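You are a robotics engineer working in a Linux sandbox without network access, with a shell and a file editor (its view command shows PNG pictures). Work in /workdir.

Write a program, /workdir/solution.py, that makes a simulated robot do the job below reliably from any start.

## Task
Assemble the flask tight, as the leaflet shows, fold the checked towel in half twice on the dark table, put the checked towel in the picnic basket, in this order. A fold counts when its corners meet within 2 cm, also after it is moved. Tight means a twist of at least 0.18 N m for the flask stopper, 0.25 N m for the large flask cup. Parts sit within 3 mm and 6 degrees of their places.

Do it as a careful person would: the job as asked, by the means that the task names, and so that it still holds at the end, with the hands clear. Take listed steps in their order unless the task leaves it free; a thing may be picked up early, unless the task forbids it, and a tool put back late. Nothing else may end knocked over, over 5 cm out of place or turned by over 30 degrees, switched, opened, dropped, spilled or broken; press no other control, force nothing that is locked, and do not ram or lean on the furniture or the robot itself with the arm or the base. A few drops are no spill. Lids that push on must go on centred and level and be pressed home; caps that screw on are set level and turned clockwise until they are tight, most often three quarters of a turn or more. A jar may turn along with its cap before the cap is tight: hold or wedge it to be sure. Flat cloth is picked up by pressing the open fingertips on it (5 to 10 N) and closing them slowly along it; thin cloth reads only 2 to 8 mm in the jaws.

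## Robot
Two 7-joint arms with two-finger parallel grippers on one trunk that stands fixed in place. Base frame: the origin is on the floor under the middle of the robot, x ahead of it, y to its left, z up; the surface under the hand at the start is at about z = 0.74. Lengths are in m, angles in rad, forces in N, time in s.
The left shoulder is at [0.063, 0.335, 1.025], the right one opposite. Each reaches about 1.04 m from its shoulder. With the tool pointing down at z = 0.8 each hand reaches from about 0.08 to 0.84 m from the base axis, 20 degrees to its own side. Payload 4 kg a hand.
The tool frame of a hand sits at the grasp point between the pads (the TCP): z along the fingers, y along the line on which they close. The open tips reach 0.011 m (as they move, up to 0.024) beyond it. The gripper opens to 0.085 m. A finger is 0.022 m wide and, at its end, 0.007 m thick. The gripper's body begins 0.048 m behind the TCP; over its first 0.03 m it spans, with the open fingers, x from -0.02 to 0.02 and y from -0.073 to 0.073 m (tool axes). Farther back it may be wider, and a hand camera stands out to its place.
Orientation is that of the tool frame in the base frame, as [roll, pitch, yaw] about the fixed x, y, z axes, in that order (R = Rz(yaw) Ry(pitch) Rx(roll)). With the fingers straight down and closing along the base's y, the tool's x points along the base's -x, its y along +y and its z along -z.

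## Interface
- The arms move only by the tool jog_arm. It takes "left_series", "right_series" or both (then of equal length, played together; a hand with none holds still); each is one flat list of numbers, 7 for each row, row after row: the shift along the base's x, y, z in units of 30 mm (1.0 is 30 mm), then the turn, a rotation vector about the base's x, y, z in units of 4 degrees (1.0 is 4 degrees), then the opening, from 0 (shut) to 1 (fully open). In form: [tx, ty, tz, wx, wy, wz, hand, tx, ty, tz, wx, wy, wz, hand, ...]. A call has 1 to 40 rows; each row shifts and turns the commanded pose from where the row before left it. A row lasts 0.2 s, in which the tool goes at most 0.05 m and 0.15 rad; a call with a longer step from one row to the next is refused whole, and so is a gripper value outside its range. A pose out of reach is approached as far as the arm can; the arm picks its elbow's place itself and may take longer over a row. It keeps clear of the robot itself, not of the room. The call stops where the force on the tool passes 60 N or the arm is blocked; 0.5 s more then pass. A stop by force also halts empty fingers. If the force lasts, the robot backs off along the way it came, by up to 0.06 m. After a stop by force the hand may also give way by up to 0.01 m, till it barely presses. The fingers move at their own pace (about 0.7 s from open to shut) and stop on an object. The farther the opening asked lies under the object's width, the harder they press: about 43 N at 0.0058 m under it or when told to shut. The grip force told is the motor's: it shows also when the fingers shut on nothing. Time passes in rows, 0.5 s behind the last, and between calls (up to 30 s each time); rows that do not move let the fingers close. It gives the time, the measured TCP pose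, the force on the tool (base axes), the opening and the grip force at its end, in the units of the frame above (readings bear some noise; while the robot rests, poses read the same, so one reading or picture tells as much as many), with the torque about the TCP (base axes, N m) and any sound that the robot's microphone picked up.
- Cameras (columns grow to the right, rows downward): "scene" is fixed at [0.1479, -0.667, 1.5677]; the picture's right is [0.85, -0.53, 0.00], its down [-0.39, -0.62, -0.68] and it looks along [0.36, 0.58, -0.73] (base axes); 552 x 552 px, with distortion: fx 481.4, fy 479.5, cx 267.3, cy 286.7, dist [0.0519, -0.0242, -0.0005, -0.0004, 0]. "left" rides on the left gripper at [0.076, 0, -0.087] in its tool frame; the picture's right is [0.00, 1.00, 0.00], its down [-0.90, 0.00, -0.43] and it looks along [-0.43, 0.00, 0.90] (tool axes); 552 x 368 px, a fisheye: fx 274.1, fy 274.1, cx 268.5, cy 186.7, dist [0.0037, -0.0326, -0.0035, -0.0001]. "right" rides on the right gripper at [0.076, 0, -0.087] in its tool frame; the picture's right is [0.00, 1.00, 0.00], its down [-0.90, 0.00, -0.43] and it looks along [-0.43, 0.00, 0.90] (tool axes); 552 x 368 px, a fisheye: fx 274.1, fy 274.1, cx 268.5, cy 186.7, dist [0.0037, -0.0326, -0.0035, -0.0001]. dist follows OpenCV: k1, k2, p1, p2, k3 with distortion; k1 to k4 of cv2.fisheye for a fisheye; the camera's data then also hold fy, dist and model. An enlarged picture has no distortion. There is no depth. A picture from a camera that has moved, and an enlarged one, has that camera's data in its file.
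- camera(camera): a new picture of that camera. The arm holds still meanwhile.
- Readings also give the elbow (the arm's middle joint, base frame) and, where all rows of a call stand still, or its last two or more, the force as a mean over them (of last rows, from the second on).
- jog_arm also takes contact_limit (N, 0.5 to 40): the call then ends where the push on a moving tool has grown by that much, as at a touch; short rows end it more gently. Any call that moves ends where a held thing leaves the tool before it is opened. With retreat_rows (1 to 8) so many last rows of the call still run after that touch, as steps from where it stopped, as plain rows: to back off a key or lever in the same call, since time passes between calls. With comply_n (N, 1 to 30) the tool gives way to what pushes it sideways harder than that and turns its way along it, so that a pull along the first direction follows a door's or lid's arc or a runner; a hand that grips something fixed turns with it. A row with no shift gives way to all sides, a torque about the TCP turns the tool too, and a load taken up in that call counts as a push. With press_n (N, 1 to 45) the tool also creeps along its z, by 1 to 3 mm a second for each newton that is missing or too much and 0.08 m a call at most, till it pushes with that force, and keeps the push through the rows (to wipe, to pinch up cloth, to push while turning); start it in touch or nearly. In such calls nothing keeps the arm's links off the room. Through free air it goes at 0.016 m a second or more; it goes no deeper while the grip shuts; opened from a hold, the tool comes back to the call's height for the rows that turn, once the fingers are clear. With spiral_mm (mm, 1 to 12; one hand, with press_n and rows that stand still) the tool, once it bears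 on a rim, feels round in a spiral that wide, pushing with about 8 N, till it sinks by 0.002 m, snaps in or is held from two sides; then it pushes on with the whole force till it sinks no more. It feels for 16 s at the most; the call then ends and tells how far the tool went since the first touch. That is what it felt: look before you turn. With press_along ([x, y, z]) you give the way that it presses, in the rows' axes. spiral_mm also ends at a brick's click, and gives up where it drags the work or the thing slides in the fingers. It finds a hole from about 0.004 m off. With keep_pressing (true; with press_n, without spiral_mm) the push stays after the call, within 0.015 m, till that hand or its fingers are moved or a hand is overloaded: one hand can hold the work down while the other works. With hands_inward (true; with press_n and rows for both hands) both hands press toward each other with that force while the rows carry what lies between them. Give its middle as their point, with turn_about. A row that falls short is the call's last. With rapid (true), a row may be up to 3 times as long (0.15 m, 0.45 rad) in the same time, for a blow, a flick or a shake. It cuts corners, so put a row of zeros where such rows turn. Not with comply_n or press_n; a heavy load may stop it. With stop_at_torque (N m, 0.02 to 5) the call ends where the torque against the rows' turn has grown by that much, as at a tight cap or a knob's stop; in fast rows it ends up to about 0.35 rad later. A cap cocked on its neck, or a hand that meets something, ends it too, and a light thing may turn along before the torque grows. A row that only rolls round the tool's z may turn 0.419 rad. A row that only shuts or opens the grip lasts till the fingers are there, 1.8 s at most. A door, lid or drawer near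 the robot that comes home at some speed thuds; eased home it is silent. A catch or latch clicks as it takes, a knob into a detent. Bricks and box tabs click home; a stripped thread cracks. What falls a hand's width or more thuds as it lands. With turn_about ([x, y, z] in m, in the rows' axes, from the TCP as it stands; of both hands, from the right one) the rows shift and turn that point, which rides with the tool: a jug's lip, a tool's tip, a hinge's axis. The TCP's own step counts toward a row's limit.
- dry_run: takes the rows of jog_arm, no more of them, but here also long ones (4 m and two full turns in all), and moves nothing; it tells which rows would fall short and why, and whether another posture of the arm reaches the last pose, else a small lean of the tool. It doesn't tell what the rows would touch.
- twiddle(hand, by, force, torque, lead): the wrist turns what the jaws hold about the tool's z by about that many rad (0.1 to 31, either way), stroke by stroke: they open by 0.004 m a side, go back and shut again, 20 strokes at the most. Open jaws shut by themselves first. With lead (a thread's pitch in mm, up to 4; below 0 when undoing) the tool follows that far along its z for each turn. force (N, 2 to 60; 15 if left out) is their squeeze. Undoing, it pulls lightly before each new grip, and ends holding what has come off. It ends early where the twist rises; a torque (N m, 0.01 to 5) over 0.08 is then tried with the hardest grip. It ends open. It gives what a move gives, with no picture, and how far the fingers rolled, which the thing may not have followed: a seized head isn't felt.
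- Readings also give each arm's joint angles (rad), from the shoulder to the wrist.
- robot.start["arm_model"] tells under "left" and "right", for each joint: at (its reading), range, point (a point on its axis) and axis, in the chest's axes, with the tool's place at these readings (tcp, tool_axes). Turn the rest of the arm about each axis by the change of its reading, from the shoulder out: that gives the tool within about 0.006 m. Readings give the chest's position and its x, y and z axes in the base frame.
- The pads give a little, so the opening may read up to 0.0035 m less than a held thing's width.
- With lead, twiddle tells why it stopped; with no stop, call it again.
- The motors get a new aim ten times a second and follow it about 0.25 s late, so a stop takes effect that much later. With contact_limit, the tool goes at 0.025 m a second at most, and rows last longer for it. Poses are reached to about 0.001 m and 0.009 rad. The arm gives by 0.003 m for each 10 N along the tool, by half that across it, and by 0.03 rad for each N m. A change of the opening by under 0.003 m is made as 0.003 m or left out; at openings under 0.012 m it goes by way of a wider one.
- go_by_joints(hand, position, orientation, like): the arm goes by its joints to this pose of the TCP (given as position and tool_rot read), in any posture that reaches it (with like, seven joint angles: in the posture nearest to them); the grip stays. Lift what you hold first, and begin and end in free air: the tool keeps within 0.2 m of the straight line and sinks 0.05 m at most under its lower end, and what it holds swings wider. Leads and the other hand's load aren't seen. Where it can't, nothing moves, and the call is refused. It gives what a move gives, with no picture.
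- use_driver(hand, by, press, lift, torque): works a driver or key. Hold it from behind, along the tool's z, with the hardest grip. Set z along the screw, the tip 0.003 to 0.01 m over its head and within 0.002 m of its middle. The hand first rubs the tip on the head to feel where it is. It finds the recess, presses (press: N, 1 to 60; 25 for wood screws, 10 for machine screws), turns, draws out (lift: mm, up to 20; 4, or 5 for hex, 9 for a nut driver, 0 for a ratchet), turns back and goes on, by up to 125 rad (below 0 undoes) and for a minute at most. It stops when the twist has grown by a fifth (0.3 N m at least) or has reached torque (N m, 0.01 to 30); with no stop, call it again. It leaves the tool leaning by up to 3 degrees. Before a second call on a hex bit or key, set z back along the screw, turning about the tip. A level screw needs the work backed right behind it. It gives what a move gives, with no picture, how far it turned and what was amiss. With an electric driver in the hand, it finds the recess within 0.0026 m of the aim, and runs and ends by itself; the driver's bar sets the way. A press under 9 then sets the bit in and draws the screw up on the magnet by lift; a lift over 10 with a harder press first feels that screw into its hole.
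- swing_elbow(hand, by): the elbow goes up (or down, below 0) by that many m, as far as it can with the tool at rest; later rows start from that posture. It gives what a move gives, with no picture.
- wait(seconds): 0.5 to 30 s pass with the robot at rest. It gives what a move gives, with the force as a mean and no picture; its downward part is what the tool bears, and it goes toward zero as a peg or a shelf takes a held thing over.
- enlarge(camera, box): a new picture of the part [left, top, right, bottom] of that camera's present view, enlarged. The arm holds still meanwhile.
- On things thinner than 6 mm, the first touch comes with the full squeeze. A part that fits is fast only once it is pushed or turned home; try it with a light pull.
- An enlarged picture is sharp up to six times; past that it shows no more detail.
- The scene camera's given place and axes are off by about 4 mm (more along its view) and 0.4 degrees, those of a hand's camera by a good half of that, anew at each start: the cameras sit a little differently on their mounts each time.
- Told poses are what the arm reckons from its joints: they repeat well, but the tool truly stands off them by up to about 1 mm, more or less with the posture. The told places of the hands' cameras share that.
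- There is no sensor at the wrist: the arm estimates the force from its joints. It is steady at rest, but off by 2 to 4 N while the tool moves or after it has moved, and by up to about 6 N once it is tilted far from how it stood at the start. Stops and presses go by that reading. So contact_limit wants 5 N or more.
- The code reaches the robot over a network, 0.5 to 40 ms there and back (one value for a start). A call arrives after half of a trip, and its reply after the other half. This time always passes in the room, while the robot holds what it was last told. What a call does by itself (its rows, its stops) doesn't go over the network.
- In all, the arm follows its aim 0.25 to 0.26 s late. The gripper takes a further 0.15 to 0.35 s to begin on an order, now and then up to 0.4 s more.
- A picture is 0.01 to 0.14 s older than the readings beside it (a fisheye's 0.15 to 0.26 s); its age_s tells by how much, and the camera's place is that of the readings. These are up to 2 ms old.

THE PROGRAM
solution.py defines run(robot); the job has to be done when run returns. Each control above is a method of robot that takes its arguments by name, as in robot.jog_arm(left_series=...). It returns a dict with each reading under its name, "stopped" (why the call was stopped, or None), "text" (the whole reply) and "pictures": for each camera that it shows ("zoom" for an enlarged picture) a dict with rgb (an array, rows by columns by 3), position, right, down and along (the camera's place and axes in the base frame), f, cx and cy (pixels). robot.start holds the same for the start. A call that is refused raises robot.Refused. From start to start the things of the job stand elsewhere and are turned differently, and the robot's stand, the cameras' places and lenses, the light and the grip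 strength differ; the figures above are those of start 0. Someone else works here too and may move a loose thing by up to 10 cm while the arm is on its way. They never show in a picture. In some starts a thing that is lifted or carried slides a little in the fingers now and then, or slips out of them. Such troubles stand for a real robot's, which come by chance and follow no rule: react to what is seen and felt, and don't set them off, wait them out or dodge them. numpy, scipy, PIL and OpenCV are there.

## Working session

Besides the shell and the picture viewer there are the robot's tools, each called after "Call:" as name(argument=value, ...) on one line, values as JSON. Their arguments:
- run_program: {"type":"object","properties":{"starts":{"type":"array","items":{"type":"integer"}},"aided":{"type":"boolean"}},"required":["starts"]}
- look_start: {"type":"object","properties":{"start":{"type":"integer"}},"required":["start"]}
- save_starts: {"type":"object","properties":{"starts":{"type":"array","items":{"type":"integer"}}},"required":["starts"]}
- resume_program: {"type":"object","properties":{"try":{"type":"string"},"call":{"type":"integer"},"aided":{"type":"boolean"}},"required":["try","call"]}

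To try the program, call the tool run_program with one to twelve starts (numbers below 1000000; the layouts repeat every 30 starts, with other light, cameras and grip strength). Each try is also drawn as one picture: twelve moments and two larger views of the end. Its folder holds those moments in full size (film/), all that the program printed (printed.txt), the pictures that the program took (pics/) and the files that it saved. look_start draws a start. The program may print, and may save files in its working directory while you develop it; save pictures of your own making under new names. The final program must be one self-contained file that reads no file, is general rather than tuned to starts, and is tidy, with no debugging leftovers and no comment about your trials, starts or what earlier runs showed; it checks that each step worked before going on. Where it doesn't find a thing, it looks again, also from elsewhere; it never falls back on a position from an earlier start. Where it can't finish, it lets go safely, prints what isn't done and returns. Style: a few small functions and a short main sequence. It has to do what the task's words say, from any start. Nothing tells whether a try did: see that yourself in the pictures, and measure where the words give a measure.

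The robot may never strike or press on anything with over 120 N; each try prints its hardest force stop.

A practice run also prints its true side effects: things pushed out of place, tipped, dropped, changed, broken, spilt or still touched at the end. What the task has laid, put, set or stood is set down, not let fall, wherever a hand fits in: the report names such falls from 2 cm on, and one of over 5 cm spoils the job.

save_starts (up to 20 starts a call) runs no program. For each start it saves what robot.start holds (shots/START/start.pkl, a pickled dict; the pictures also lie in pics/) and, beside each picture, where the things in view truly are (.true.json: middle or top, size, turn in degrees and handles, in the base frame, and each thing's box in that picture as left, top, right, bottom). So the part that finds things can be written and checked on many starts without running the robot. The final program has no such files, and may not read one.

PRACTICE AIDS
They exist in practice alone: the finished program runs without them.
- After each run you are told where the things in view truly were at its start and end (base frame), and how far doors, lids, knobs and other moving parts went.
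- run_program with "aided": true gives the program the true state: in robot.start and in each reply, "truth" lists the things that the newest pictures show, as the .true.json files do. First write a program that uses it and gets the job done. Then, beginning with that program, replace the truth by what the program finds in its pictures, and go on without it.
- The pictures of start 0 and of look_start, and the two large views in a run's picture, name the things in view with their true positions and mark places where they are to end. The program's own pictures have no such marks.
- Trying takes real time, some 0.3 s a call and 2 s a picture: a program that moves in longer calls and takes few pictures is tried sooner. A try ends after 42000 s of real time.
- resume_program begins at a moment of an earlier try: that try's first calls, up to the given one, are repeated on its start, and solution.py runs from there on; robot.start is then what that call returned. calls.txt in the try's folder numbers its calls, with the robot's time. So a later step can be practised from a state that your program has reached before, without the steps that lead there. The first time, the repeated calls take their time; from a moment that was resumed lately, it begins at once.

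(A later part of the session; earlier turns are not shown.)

```bash
cd /workdir && ls -la src dev && wc -l src/* && cat mk.sh && cat dev/x34.py
```

```text
dev:
total 744
drwxr-xr-x 2 agent agent   4096 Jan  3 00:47 .
drwxr-xr-x 9 agent agent   4096 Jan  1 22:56 ..
-rw-r--r-- 1 agent agent   1696 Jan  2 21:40 astride.py
-rw-r--r-- 1 agent agent   1511 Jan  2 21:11 att.py
-rw-r--r-- 1 agent agent    719 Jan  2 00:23 big.py
-rw-r--r-- 1 agent agent    862 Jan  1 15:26 brief.py
-rw-r--r-- 1 agent agent   1054 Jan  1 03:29 cam.py
-rw-r--r-- 1 agent agent    619 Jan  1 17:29 cand.py
-rw-r--r-- 1 agent agent   1020 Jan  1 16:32 choose.py
-rw-r--r-- 1 agent agent   6619 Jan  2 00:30 cloth.py
-rw-r--r-- 1 agent agent    305 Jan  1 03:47 common.py
-rw-r--r-- 1 agent agent   1259 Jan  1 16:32 dbg.py
-rw-r--r-- 1 agent agent   1362 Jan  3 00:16 dscan.py
-rw-r--r-- 1 agent agent    684 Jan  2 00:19 flow.py
-rw-r--r-- 1 agent agent    623 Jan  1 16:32 k.py
-rwxr-xr-x 1 agent agent    921 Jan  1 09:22 last.sh
-rw-r--r-- 1 agent agent   1210 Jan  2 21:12 lay2.py
-rw-r--r-- 1 agent agent   1288 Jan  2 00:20 layers.py
-rw-r--r-- 1 agent agent  11563 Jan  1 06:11 layouts.py
-rw-r--r-- 1 agent agent   1755 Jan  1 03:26 lib0.py
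-rw-r--r-- 1 agent agent    751 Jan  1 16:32 lv.py
-rw-r--r-- 1 agent agent   2059 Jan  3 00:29 met.py
-rw-r--r-- 1 agent agent   4077 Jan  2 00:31 mock.py
-rw-r--r-- 1 agent agent    823 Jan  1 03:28 mont.py
-rw-r--r-- 1 agent agent   9726 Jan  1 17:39 old_c_055.py
-rw-r--r-- 1 agent agent  11507 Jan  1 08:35 old_cloth.py
-rw-r--r-- 1 agent agent  14404 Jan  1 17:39 old_d_055.py
-rw-r--r-- 1 agent agent  14036 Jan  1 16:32 old_e_054.py
-rw-r--r-- 1 agent agent  16500 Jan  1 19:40 old_e_058.py
-rw-r--r-- 1 agent agent  16604 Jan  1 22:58 old_e_069.py
-rw-r--r-- 1 agent agent  17368 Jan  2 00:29 old_e_074.py
-rw-r--r-- 1 agent agent   7544 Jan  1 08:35 old_e_towel.py
-rw-r--r-- 1 agent agent  14782 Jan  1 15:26 old_e_unpinch.py
-rw-r--r-- 1 agent agent   8276 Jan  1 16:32 old_f_054.py
-rw-r--r-- 1 agent agent   9696 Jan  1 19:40 old_f_058.py
-rw-r--r-- 1 agent agent  11241 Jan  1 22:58 old_f_069.py
-rw-r--r-- 1 agent agent  15339 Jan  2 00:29 old_f_074.py
-rw-r--r-- 1 agent agent   7656 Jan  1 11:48 old_f_centre2.py
-rw-r--r-- 1 agent agent   8103 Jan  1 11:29 old_f_clamp.py
-rw-r--r-- 1 agent agent   8321 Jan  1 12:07 old_f_flip.py
-rw-r--r-- 1 agent agent   8321 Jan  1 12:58 old_f_flip2.py
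-rw-r--r-- 1 agent agent  10192 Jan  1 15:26 old_f_foldback.py
-rw-r--r-- 1 agent agent   8713 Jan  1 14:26 old_f_ridge.py
-rw-r--r-- 1 agent agent   9020 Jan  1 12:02 old_f_tablead.py
-rw-r--r-- 1 agent agent   3720 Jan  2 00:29 old_g_074.py
-rw-r--r-- 1 agent agent    851 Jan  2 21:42 post1.py
-rw-r--r-- 1 agent agent   1084 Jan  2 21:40 pre1.py
-rw-r--r-- 1 agent agent    592 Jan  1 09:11 re_outline.py
-rw-r--r-- 1 agent agent   1123 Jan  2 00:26 rect.py
-rw-r--r-- 1 agent agent    758 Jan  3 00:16 seq.py
-rw-r--r-- 1 agent agent    519 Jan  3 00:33 sheet.py
-rw-r--r-- 1 agent agent   1511 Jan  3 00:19 shots.py
-rw-r--r-- 1 agent agent   1043 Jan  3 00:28 sights.py
-rw-r--r-- 1 agent agent    866 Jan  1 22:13 signed.py
-rw-r--r-- 1 agent agent 118896 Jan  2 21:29 solution_078.py
-rw-r--r-- 1 agent agent    315 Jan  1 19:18 sub.py
-rw-r--r-- 1 agent agent   2067 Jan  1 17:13 sv.py
-rw-r--r-- 1 agent agent    729 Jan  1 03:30 t1.py
-rw-r--r-- 1 agent agent    873 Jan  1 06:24 t10.py
-rw-r--r-- 1 agent agent    729 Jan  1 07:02 t11.py
-rw-r--r-- 1 agent agent    647 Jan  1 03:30 t2.py
-rw-r--r-- 1 agent agent   1423 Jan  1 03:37 t3.py
-rw-r--r-- 1 agent agent   1777 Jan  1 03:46 t4.py
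-rw-r--r-- 1 agent agent    628 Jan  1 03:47 t5.py
-rw-r--r-- 1 agent agent    738 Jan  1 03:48 t6.py
-rw-r--r-- 1 agent agent    805 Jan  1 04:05 t7.py
-rw-r--r-- 1 agent agent   1710 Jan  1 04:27 t8.py
-rw-r--r-- 1 agent agent   1395 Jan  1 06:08 t9.py
-rw-r--r-- 1 agent agent    997 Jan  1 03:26 tab.py
-rw-r--r-- 1 agent agent    978 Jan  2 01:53 tables.py
-rw-r--r-- 1 agent agent      6 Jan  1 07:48 var.py
-rw-r--r-- 1 agent agent   3349 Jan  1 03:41 x1.py
-rw-r--r-- 1 agent agent   1793 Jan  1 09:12 x10.py
-rw-r--r-- 1 agent agent    467 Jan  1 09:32 x11.py
-rw-r--r-- 1 agent agent    309 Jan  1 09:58 x12.py
-rw-r--r-- 1 agent agent   1105 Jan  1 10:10 x13.py
-rw-r--r-- 1 agent agent    870 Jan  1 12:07 x14.py
-rw-r--r-- 1 agent agent   1107 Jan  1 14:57 x15.py
-rw-r--r-- 1 agent agent    565 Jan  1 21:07 x16.py
-rw-r--r-- 1 agent agent    104 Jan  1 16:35 x17.py
-rw-r--r-- 1 agent agent   2275 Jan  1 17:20 x18.py
-rw-r--r-- 1 agent agent   1029 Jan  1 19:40 x19.py
-rw-r--r-- 1 agent agent    488 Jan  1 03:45 x2.py
-rw-r--r-- 1 agent agent   3183 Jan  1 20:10 x20.py
-rw-r--r-- 1 agent agent   1144 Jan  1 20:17 x21.py
-rw-r--r-- 1 agent agent    878 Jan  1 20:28 x22.py
-rw-r--r-- 1 agent agent   3162 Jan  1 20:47 x23.py
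-rw-r--r-- 1 agent agent    897 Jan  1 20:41 x24.py
-rw-r--r-- 1 agent agent   1252 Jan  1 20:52 x25.py
-rw-r--r-- 1 agent agent   1481 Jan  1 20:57 x26.py
-rw-r--r-- 1 agent agent   1625 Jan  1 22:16 x27.py
-rw-r--r-- 1 agent agent   3085 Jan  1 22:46 x28.py
-rw-r--r-- 1 agent agent   1195 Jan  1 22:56 x29.py
-rw-r--r-- 1 agent agent    395 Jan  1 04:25 x3.py
-rw-r--r-- 1 agent agent    361 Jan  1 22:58 x30.py
-rw-r--r-- 1 agent agent   1014 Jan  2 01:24 x31.py
-rw-r--r-- 1 agent agent     45 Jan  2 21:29 x32.py
-rw-r--r-- 1 agent agent   8509 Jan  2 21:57 x33.py
-rw-r--r-- 1 agent agent    537 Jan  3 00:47 x34.py
-rw-r--r-- 1 agent agent    798 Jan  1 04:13 x4.py
-rw-r--r-- 1 agent agent    273 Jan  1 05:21 x5.py
-rw-r--r-- 1 agent agent   1559 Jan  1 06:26 x6.py
-rw-r--r-- 1 agent agent   1256 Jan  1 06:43 x7.py
-rw-r--r-- 1 agent agent   1519 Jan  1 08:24 x8.py
-rw-r--r-- 1 agent agent    540 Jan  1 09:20 x9.py

src:
total 116
drwxr-xr-x 2 agent agent  4096 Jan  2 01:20 .
drwxr-xr-x 9 agent agent  4096 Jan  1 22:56 ..
-rw-r--r-- 1 agent agent 11749 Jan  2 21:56 a_core.py
-rw-r--r-- 1 agent agent 12797 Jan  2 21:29 b_see.py
-rw-r--r-- 1 agent agent 12127 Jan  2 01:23 c_table.py
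-rw-r--r-- 1 agent agent 23364 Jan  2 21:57 d_flask.py
-rw-r--r-- 1 agent agent 18917 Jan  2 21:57 e_cloth.py
-rw-r--r-- 1 agent agent 18752 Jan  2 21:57 f_towel.py
-rw-r--r-- 1 agent agent  3614 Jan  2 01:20 g_main.py
   256 src/a_core.py
   236 src/b_see.py
   231 src/c_table.py
   487 src/d_flask.py
   368 src/e_cloth.py
   354 src/f_towel.py
    85 src/g_main.py
  2017 total
#!/bin/sh
cat src/*.py dev/dbg.py "$@" > solution.py && python3 -m py_compile solution.py
def run(robot):
    arms,s,table,zone=resumed(robot); L=arms[0]
    def state(t): log(t,L.readings['clock'],L.position,L.attitude,'joints',L.read('joint angles'),'elbow',L.read('elbow'),'model',L.posture(L.aim,L.attitude))
    log([j['range'] for j in robot.start['arm_model']['left']['joints']] if 'arm_model' in robot.start else '')
    state('start')
    for k in range(2):
        try: rest(L,table)
        except Mishap as m: log(m,L.readings['text'][-420:])
        state('rested')
    log(L.swing(*rest_pose(L))); state('swung')
```

```bash
cd /workdir && cat src/a_core.py src/b_see.py
```

```text
"""Assemble the tea flask, fold the checked towel twice and lay it in the picnic basket."""
from collections import namedtuple

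import cv2
import numpy as np
from scipy import ndimage, optimize
from scipy.spatial.transform import Rotation

TABLE = 0.74                                # height of the table top
STAND = 0.16                                # how far the robot's own stand reaches ahead
JAWS = 0.085                                # widest opening
LENS = np.array([0.076, 0.0, -0.087])       # hand camera in the tool frame
PALM = 0.047                                # from the TCP back to the gripper's body
UPPER, FORE = 0.421, 0.314                  # lengths of upper arm and forearm
UP = np.array([0.0, 0.0, 1.0])
FLIP = np.diag([1.0, -1.0, -1.0])


class Failure(Exception):
    """A step could not be done."""


class Mishap(Failure):
    """A step went wrong, but is worth another try."""


# ---------------------------------------------------------------- geometry

def at(xy, height):
    """The point that lies so high above the table."""
    return np.array([xy[0], xy[1], TABLE + height])


def heading(angle):
    return np.array([np.cos(angle), np.sin(angle)])


def bearing(vector):
    return np.arctan2(vector[1], vector[0])


def wrap(angle):
    return (angle + np.pi) % (2 * np.pi) - np.pi


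def length(vector):
    return np.linalg.norm(vector, axis=-1)


def tool_axes(attitude):
    """Tool frame for (yaw, pitch, roll). At zero it points down with its camera on the +x side;
    pitch swings the fingertips toward the camera's side, roll swings them to the left of it."""
    yaw, pitch, roll = attitude
    return Rotation.from_euler("ZYX", [yaw, -pitch, roll]).as_matrix() @ FLIP


def tip_reach(width):
    """How far the fingertips stand beyond the TCP at this opening."""
    return np.sqrt(0.0575 ** 2 - (width / 2 - 0.0052) ** 2) - 0.0333


# ---------------------------------------------------------------- arms

class Arm:
    """One arm with its gripper and camera; both arms share one dict of readings."""

    def __init__(self, robot, side, readings):
        self.robot, self.side, self.readings = robot, side, readings
        self.winding = -1 if side == "left" else 1
        self.shoulder = np.array([0.06, -0.33 * self.winding, 1.025])
        self.width = min(self.opening, JAWS)
        self.lens_error = np.zeros(3)
        self.load = self.wood = None
        self.lens = self.picture()
        self.lens_axes = {name: self.axes.T @ self.lens[name] for name in ("right", "down", "along")}
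        self.resync()

    def read(self, name):
        return np.array(self.readings[f"{self.side}_{name}"])

    @property
    def position(self):
        return self.read("position")

    @property
    def axes(self):
        return Rotation.from_euler("xyz", self.read("tool_rot")).as_matrix()

    @property
    def opening(self):
        return float(self.read("opening"))

    def call(self, control, **arguments):
        reply = getattr(self.robot, control)(**arguments)
        self.readings.update(reply)
        return reply

    def resync(self):
        """Take the measured pose as the commanded one, with the yaw wound as the last joint is."""
        yaw, pitch, roll = Rotation.from_matrix(self.axes @ FLIP).as_euler("ZYX")
        wrist = self.position - 0.31 * self.axes[:, 2]
        wound = bearing(wrist - self.read("elbow")) + self.winding * self.read("joint angles")[6]
        self.aim = self.position
        self.attitude = np.array([wound + wrap(yaw - wound), -pitch, roll])

    def posture(self, position, attitude, margin=0.0):
        """The joint angles for a pose with the elbow straight up, or None if it is too near or too far."""
        axes = tool_axes(attitude)
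        span = position - 0.31 * axes[:, 2] - self.shoulder
        reach = length(span)
        if not 0.245 + margin < reach < 0.735 - margin:
            return None
        lean = np.arccos(span[2] / reach) - np.arccos((reach ** 2 + UPPER ** 2 - FORE ** 2) / (2 * UPPER * reach))
        bend = np.arccos((reach ** 2 - UPPER ** 2 - FORE ** 2) / (2 * UPPER * FORE))
        forearm = Rotation.from_euler("ZY", [bearing(span), lean + bend])
        roll, flex, spin = (forearm.inv() * Rotation.from_matrix(axes @ np.diag([-1, -1, 1]))).as_euler("ZYZ")
        if abs(roll) > np.pi / 2:
            roll, flex, spin = wrap(roll + np.pi), -flex, wrap(spin + np.pi)
        return np.array([bearing(span) * self.winding, lean, 0, bend, -roll * self.winding, flex, -spin * self.winding])

    def reaches(self, position, attitude, margin=0.015):
        """Whether the arm gets to this pose with some play left in its joints."""
        joints = self.posture(position, attitude, margin)
        return joints is not None and abs(joints[5]) < 1.95 and abs(attitude[0] - joints[0] * self.winding) < 2.7

    def swing(self, position, attitude):
        """Go by the joints to a pose in free air, or just above it, ending with the elbow up; True if that worked."""
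        for goal in (position + rise * UP for rise in (0, 0.02, 0.04) if self.reaches(position + rise * UP, attitude, 0)):
            try:
                reply = self.call("go_by_joints", hand=self.side, position=goal.tolist(), like=self.posture(goal, attitude).tolist(),
                                  orientation=Rotation.from_matrix(tool_axes(attitude)).as_euler("xyz").tolist())
            except self.robot.Refused:
                log("swing refused", goal, attitude)
                continue
            self.aim, self.attitude = goal, np.array(attitude)
            if reply["stopped"]:
                self.resync()
            return not reply["stopped"]
        return False

    def rows(self, poses, widths=None):
        """Rows of jog_arm that lead through these (position, attitude) poses."""
        rows, here, axes = [], self.aim, tool_axes(self.attitude)
        for (position, attitude), width in zip(poses, widths or [self.width] * len(poses)):
            turned = tool_axes(attitude)
            turn = Rotation.from_matrix(turned @ axes.T).as_rotvec(degrees=True)
            rows += [*(position - here) / 0.03, *turn / 4, width / JAWS]
            here, axes = position, turned
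        return [float(value) for value in rows]

    def line(self, position=None, attitude=None, step=0.04, count=None, start=None):
        """Evenly spaced poses from the present (or the given) pose to another."""
        here, held = start or (self.aim, self.attitude)
        position = here if position is None else np.asarray(position, float)
        attitude = held if attitude is None else np.asarray(attitude, float)
        count = count or int(max(length(position - here) / step, np.abs(attitude - held).sum() / 0.14)) + 1
        return [(here + (position - here) * k / count, held + (attitude - held) * k / count)
                for k in range(1, count + 1)]

    def go(self, position=None, attitude=None, step=0.04, pause=0, **options):
        poses = self.line(position, attitude, step)
        return play({self: poses + poses[-1:] * pause}, **options)

    def grip(self, width):
        self.width = float(np.clip(width, 0, JAWS))
        return self.go()

    def settle(self, position, attitude):
        """Go to a pose and trim away what the joints' friction leaves over."""
        self.go(position, attitude, pause=1)
        for _ in range(4):
            miss = position - self.position
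            lean = Rotation.from_matrix(tool_axes(attitude) @ self.axes.T).as_rotvec()
            if length(miss[:2]) < 0.0004 and length(lean[:2]) < 0.005:
                break
            row = [*0.7 * miss / 0.03, *0.5 * np.degrees(lean) / 4, self.width / JAWS]
            self.call("jog_arm", **{f"{self.side}_series": [float(value) for value in row]})

    def corrected(self, view):
        return dict(view, position=view["position"] - self.axes @ self.lens_error)

    def picture(self):
        return self.corrected(self.call("camera", camera=self.side)["pictures"][self.side])

    def close_up(self, centre, radius):
        """An enlarged picture of the level disc around this point."""
        camera = dict(self.lens, position=self.position + self.axes @ LENS,
                      **{name: self.axes @ axis for name, axis in self.lens_axes.items()})
        outline = project(camera, centre + radius * SPOKES)
        box = np.clip([outline.min(0), outline.max(0)], 0, camera["rgb"].shape[1::-1]).ravel()
        return self.corrected(self.call("enlarge", camera=self.side, box=[int(v) for v in box])["pictures"]["zoom"])


def play(paths, **options):
    """Move one arm or both through their poses; True if all of them were reached."""
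    count = max(map(len, paths.values()))
    paths = {arm: poses + poses[-1:] * (count - len(poses)) for arm, poses in paths.items()}
    for first in range(0, count, 40):
        part = {arm: poses[first:first + 40] for arm, poses in paths.items()}
        series = {f"{arm.side}_series": arm.rows(poses) for arm, poses in part.items()}
        reply = next(iter(paths)).call("jog_arm", **series, **options)
        arrived = not reply["stopped"] and "out of reach" not in reply["text"]
        for arm, poses in part.items():
            arm.aim, arm.attitude = poses[-1]
            if not arrived or "press_n" in options:
                arm.resync()
        if not arrived:
            return False
    return True


# ---------------------------------------------------------------- pictures

SPOKES = np.array([[*heading(angle), 0] for angle in np.linspace(0, 2 * np.pi, 72, endpoint=False)])


def project(camera, points):
    """Pixel (column, row) of base-frame points."""
    offset = np.asarray(points) - camera["position"]
    x, y, z = (offset @ camera[name] for name in ("right", "down", "along"))
    if camera.get("model") == "fisheye":
        off_axis = np.hypot(x, y) + 1e-9
        angle = np.arctan2(off_axis, z)
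        scale = angle * np.polyval([*camera["dist"][::-1], 1], angle ** 2) / off_axis
    else:
        scale = 1 / np.maximum(z, 1e-6)
    return np.stack([camera["cx"] + camera["f"] * x * scale,
                     camera["cy"] + camera.get("fy", camera["f"]) * y * scale], -1)


def sample(camera, points, image=None):
    """What the picture (or an image of the same view) shows at a 2-d array of points."""
    image = camera["rgb"] if image is None else image
    pixels = project(camera, points).astype(np.float32)
    return cv2.remap(image.astype(np.float32), pixels, None, cv2.INTER_LINEAR, borderMode=cv2.BORDER_REPLICATE)


def rim_contrast(camera, centre, radii):
    """For each radius, how strongly the colour changes across that circle, all the way round."""
    polar = np.sqrt(sample(camera, centre + SPOKES[:, None] * radii[:, None]))
    return length(np.gradient(cv2.GaussianBlur(polar, (7, 1), 1.3), axis=1).mean(0))


def fit_rims(camera, guess, rims, span=0.006):
    """Centre of the level concentric rims near the guess, and how clear they are."""
    def contrast(shift, pitch):
        radii = np.arange(min(rims) - 0.0012, max(rims) + 0.0012, pitch)
        profile = rim_contrast(camera, guess + np.append(shift, 0) / 1000, radii)
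        return sum(profile[np.abs(radii - rim) < 0.0007].max() for rim in rims)

    steps = np.arange(-span, span + 1e-6, 0.001) * 1000
    rough = max((np.array([x, y]) for x in steps for y in steps), key=lambda shift: contrast(shift, 0.0004))
    simplex = rough + [[0, 0], [0.5, 0], [0, 0.5]]
    best = optimize.minimize(lambda shift: -contrast(shift, 0.0001), rough, method="Nelder-Mead",
                             options={"initial_simplex": simplex, "xatol": 0.02, "fatol": 1e-3})
    return guess + np.append(best.x, 0) / 1000, -best.fun


def in_view(camera, points):
    """Which points a hand camera sees past its open fingers."""
    column, row = np.moveaxis(project(camera, points), -1, 0)
    u, v = (column - camera["cx"]) / camera["f"], (row - camera["cy"]) / camera["f"]
    return (np.hypot(u, v) < 0.93) & (row > 1) & (v < 0.5) & ((v < 0.11) | (np.abs(u) < 0.26))


def tones(rgb, wood):
    """Log lightness, redness and blueness, each against the table's colour."""
    red, green, blue = np.moveaxis(np.log((rgb + 4.0) / (wood + 4.0)), -1, 0)
    return np.stack([green, red - green, blue - green], -1).astype(np.float32)


def wood_colour(camera):
    """The table's colour in this picture."""
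    pixels = camera["rgb"][::3, ::3].reshape(-1, 3).astype(float) + 1
    red, green, blue = pixels.T
    brown = (red > 1.25 * green) & (red < 1.65 * green) & (green > 1.2 * blue) & (green < 1.7 * blue) & (red > 45)
    return np.median(pixels[brown] if brown.sum() > 200 else pixels, axis=0)


def blend(views, points, feature=lambda image: image):
    """The tones (or a feature of them) at a 2-d array of points, mostly from the pictures that look steeply on them."""
    total, weight = 0, 1e-9
    for view in views:
        rays = view["position"] - points
        share = (in_view(view, points) * (rays[..., 2] / length(rays)) ** 4)[..., None]
        total += share * feature(tones(sample(view, points), wood_colour(view)))
        weight += share
    return total / weight


def edginess(image):
    """The log strength of the clearest edge near each cell."""
    image = cv2.GaussianBlur(image * np.float32([0.6, 1.5, 1]), (0, 0), 1)
    edges = length(np.concatenate(np.gradient(image, axis=(0, 1)), -1))
    return np.log(cv2.dilate(edges, disc(2)) + 0.005)[..., None]


def annulus(inner, outer, pitch):
    """A filter that takes the mean between two radii."""
    steps = np.arange(-round(outer / pitch) - 1, round(outer / pitch) + 2) * pitch
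    radius = np.hypot(*np.meshgrid(steps, steps))
    weights = np.clip(np.minimum(radius - inner, outer - radius) / pitch + 0.5, 0, 1)
    return (weights / weights.sum()).astype(np.float32)


def disc(radius):
    return cv2.getStructuringElement(cv2.MORPH_ELLIPSE, (2 * radius + 1, 2 * radius + 1))


class Grid:
    """Square cells over a stretch of the table; the first index runs along x."""

    def __init__(self, low, high, pitch):
        self.low, self.pitch = np.array(low, float), pitch
        self.xy = np.stack(np.meshgrid(*(np.arange(a, b, pitch) for a, b in zip(low, high)), indexing="ij"), -1)
        self.shape = self.xy.shape[:2]

    def level(self, height):
        return np.dstack([self.xy, np.full(self.shape, TABLE + height)])

    def places(self, cells):
        """Where these cells lie, given in OpenCV's order."""
        return self.low + cells.reshape(-1, 2)[:, ::-1] * self.pitch

    def lookup(self, values, xy):
        index = np.moveaxis((np.asarray(xy)[..., :2] - self.low) / self.pitch, -1, 0)
        return ndimage.map_coordinates(values, index.reshape(2, -1), order=1, mode="nearest").reshape(index.shape[1:])


def hull(mask):
    """The filled convex hull of a mask."""
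    filled = np.zeros(mask.shape, np.uint8)
    if mask.any():
        cv2.fillConvexPoly(filled, cv2.convexHull(cv2.findNonZero(mask.astype(np.uint8))), 1)
    return filled > 0


def blobs(mask):
    """The connected pieces of a mask, largest first."""
    labels, count = ndimage.label(mask)
    sizes = np.bincount(labels.ravel())[1:]
    return [labels == index + 1 for index in np.argsort(-sizes)[:20]] if count else []


def morph(mask, operation, radius):
    return cv2.morphologyEx(mask.astype(np.uint8), operation, disc(radius)) > 0


def peaks(grid, score, least, count):
    """The places of the highest separate peaks of a score."""
    cells = np.argwhere((score == ndimage.maximum_filter(score, round(0.04 / grid.pitch))) & (score > least))
    cells = sorted(map(tuple, cells), key=lambda cell: -score[cell])[:count]
    V["scores"] = [score[cell] for cell in cells]
    return [grid.xy[cell] for cell in cells]


# ---------------------------------------------------------------- the flask's parts

# Sizes in m. radius: of the outline; waist: where the pads take it, so far (hold) under its top;
# hole, rim: radii of the top face; tone: that face's colour, as tones() gives it; clear: the least contrast of its rims;
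# seat: height of the part's foot in the finished flask; thread: how far it screws down to that.
Part = namedtuple("Part", "name radius waist hold hole rim height tone clear seat thread")
FLASK = Part("tea flask", 0.0303, 0.0234, 0.028, 0.0148, 0.0176, 0.162, (0.55, -0.32, 0.29), 0.27, 0.000, 0)
SLEEVE = Part("cork sleeve", 0.0303, 0.0303, 0.008, 0.0273, 0.0303, 0.060, (0.25, -0.04, -0.05), 0.25, 0.030, 0)
BAND = Part("grip band", 0.0303, 0.0303, 0.010, 0.0273, 0.0303, 0.018, (0.42, -0.08, -0.65), 0.3, 0.090, 0)
RING = Part("shoulder ring", 0.0282, 0.0282, 0.008, 0.0239, 0.0282, 0.010, (0.15, 0.20, -0.12), 0.3, 0.130, 0)
INFUSER = Part("leaf infuser", 0.0173, 0.0173, 0.005, 0.0109, 0.0173, 0.050, (0.70, -0.31, 0.31), 0.45, 0.120, 0)
SEAL = Part("stopper seal", 0.0174, 0.0174, 0.007, 0.0079, 0.0174, 0.012, (-0.30, 0.65, 0.23), 0.4, 0.167, 0)
STOPPER = Part("flask stopper", 0.0174, 0.0174, 0.011, 0, 0.0172, 0.023, (-0.15, -0.28, 0.29), 0.4, 0.170, 0.006)
SMALL_CUP = Part("small flask cup", 0.0222, 0.0222, 0.020, 0, 0.0219, 0.048, (0.95, -0.32, 0.28), 0.7, 0.150, 0)
LARGE_CUP = Part("large flask cup", 0.0270, 0.0270, 0.020, 0, 0.0267, 0.062, (0.20, -0.65, 0.14), 0.15, 0.140, 0.0045)
PARTS = (SLEEVE, BAND, RING, INFUSER, SEAL, STOPPER, SMALL_CUP, LARGE_CUP)
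TWISTS = {STOPPER.name: 0.3, LARGE_CUP.name: 0.4}       # N m; well over what counts as tight
LEAD = 0.003                                # pitch of both threads
TONE_WEIGHTS = np.array([0.4, 1.5, 1.0], np.float32)

# A part that has fallen over. hue: the redness and blueness of its side; light: the range of its lightness;
# profile: (radius, height) from the foot up; grip: the (radius, height) where it is taken;
# tilts: the angles from upright at which it may have come to rest.
Shape = namedtuple("Shape", "hue light profile grip tilts")
LYING, UPSIDE_DOWN = np.pi / 2, np.pi
SHAPES = {
    FLASK.name: Shape((-0.6, 0.06), (-3, 3), ((0.0295, 0), (0.0295, 0.03), (0.026, 0.03), (0.026, 0.13)),
                      (0.0267, 0.085), (LYING,)),
    SLEEVE.name: Shape((-0.02, -0.15), (-0.8, 3), ((0.0303, 0), (0.0303, 0.06)), (0.0303, 0.03), (LYING,)),
    BAND.name: Shape((-0.06, -0.7), (-0.8, 3), ((0.0303, 0), (0.0303, 0.018)), (0.0303, 0.009), (LYING,)),
    RING.name: Shape((0.22, -0.18), (-0.8, 3), ((0.0282, 0), (0.0282, 0.01)), (0.0282, 0.005), (LYING,)),
    INFUSER.name: Shape((-0.27, 0.23), (-3, 3), ((0.014, 0), (0.014, 0.042), (0.0173, 0.042), (0.0173, 0.05)),
                        (0.0173, 0.044), (LYING - 0.1, UPSIDE_DOWN)),
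    SEAL.name: Shape((0.6, 0.2), (-3, 0.3), ((0.0095, 0), (0.0095, 0.005), (0.0174, 0.005), (0.0174, 0.012)),
                     (0.0174, 0.007), (LYING, UPSIDE_DOWN)),
    STOPPER.name: Shape((-0.25, 0.24), (-3, -0.1), ((0.007, 0), (0.007, 0.007), (0.0174, 0.007), (0.0174, 0.023)),
                        (0.0174, 0.015), (0.6, LYING, UPSIDE_DOWN)),
    SMALL_CUP.name: Shape((-0.27, 0.22), (-0.3, 3), ((0.0222, 0), (0.0222, 0.048)), (0.0222, 0.024), (LYING, UPSIDE_DOWN)),
    LARGE_CUP.name: Shape((-0.6, 0.06), (-3, 3), ((0.027, 0), (0.027, 0.062)), (0.027, 0.031), (LYING, UPSIDE_DOWN))}


def rims_of(part):
    return [radius for radius in (part.hole, part.rim) if radius]


def stray(image, part):
    """How far these tones lie from that of the part's top."""
    return length((image - np.float32(part.tone)) * TONE_WEIGHTS)


def likeness(part, image, pitch):
    """For each cell of a level view in tones, how much it looks like the middle of the part's top."""
    def mean(values, inner, outer):
        return cv2.filter2D(values, -1, annulus(inner, outer, pitch))

    radius = 0.022 if part is FLASK else part.rim
    inner = part.hole + 0.0007 if part.hole else -1
    face = mean(image, inner, radius - 0.0007)
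    contrast = [length(face - mean(image, radius + 0.002, radius + 0.006))]
    if part.hole:
        contrast.append(length(face - mean(image, part.hole - 0.005, part.hole - 0.001)))
    contrast = np.minimum(np.mean(contrast, 0), 2 * np.min(contrast, 0)).clip(0, 0.6 if part.hole else 0.3)
    return contrast - 2 * mean(stray(image, part), inner, radius - 0.0007)


def candidates(part, views, on_table):
    """The likeliest places of an upright part in these hand pictures, best first."""
    grid = Grid((0.2, -0.8), (0.95, 0.85), 0.002)
    total, weight = np.zeros(grid.shape), np.zeros(grid.shape)
    points = grid.level(part.height)
    for view in views:
        row, column = ((view["position"][:2] - grid.low) / grid.pitch).astype(int)
        window = np.s_[max(row - 140, 0):row + 140, max(column - 130, 0):max(column + 130, 1)]
        seen = cv2.erode(in_view(view, points[window]).astype(np.uint8), disc(int(part.radius / grid.pitch)),
                         borderValue=0)
        rays = view["position"] - points[window]
        share = seen * (rays[..., 2] / length(rays)) ** 6
        total[window] += share * likeness(part, tones(sample(view, points[window]), wood_colour(view)), grid.pitch)
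        weight[window] += share
    return peaks(grid, np.where((weight > 0.05) & on_table(grid.xy), total / (weight + 1e-9), -9), -0.6, 3)


def hue_share(image, shape):
    """From 0 for the table to 1 where these tones are those of the part's side."""
    ratio = (image[..., 1] + 1j * image[..., 2]) / complex(*shape.hue)
    lit = (shape.light[0] < image[..., 0]) & (image[..., 0] < shape.light[1])
    return np.float32(lit * np.clip(2.2 * (ratio.real - 0.48), 0, 1) * np.clip(3 - 4.5 * np.abs(np.angle(ratio)), 0, 1))


def extent(part):
    """How far a part reaches from its middle."""
    return np.hypot(part.radius, part.height / 2)


def fallen_candidates(part, views, on_table):
    """The likeliest places of a part that may lie any way up, best first."""
    grid, blur = Grid((0.2, -0.8), (0.95, 0.85), 0.003), extent(part) / 0.006
    share = hue_share(blend(views, grid.level(part.radius)), SHAPES[part.name])
    score = ndimage.gaussian_filter(share, blur) - ndimage.gaussian_filter(share, 2 * blur)
    return peaks(grid, score * on_table(grid.xy), 0.06, 3)


def grip_height(shape, tilt):
    """How high above the table a part's grip lies when it rests at this tilt."""
    return max(radius * np.sin(tilt) - (height - shape.grip[1]) * np.cos(tilt) for radius, height in shape.profile)


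def silhouette(lens, grid, shape, grip, tilt, toward):
    """The cells of the table that a part hides from the lens, with its grip at this point and tilted that way."""
    axes = Rotation.from_euler("ZY", [toward, tilt]).as_matrix()
    rays = np.array([grip + (radius * SPOKES + (height - shape.grip[1]) * UP) @ axes.T - lens
                     for radius, height in shape.profile])
    circles = ((lens + rays * (TABLE - lens[2]) / rays[..., 2:])[..., 1::-1] - grid.low[::-1]) / grid.pitch
    mask = np.zeros(grid.shape, np.uint8)
    for pair in zip(circles, circles[1:]):
        cv2.fillConvexPoly(mask, cv2.convexHull(np.int32(16 * np.vstack(pair))), 1, shift=4)
    return mask > 0


def fit_silhouette(camera, wood, part, xy):
    """(merit, xy of the grip, tilt, toward) for the resting pose near xy that best explains a close-up."""
    shape, lens, play_cells = SHAPES[part.name], camera["position"], max(30, int(700 * extent(part)))
    grid = Grid(xy - 1.3 * extent(part) - 0.035, xy + 1.3 * extent(part) + 0.035, 0.0007)
    share = hue_share(tones(sample(camera, grid.level(0), cv2.blur(camera["rgb"], (3, 3))), wood), shape)
    fits = []
    for tilt in shape.tilts:
        height = grip_height(shape, tilt)
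        for toward in [0] if tilt == UPSIDE_DOWN else np.arange(0, 2 * np.pi, 0.0025 / extent(part)):
            grip = xy + (shape.grip[1] - shape.profile[-1][1] / 2) * np.sin(tilt) * heading(toward)
            mask = silhouette(lens, grid, shape, at(grip, height), tilt, toward)[(slice(play_cells, -play_cells),) * 2]
            inner, outer = mask & ~morph(mask, cv2.MORPH_ERODE, 4), morph(mask, cv2.MORPH_DILATE, 4) & ~mask
            response = cv2.matchTemplate(share, np.float32(inner / inner.sum() - outer / outer.sum()), cv2.TM_CCORR)
            shift = (np.array(cv2.minMaxLoc(response)[3][::-1]) - play_cells) * grid.pitch
            fits.append((response.max(), grip + shift * (1 - height / (lens[2] - TABLE)), tilt, toward))
    V["fits"] = [(round(max(f[0] for f in fits if f[2] == t), 2), round(t, 1)) for t in shape.tilts]
    return max(fits, key=lambda fit: fit[0])
```

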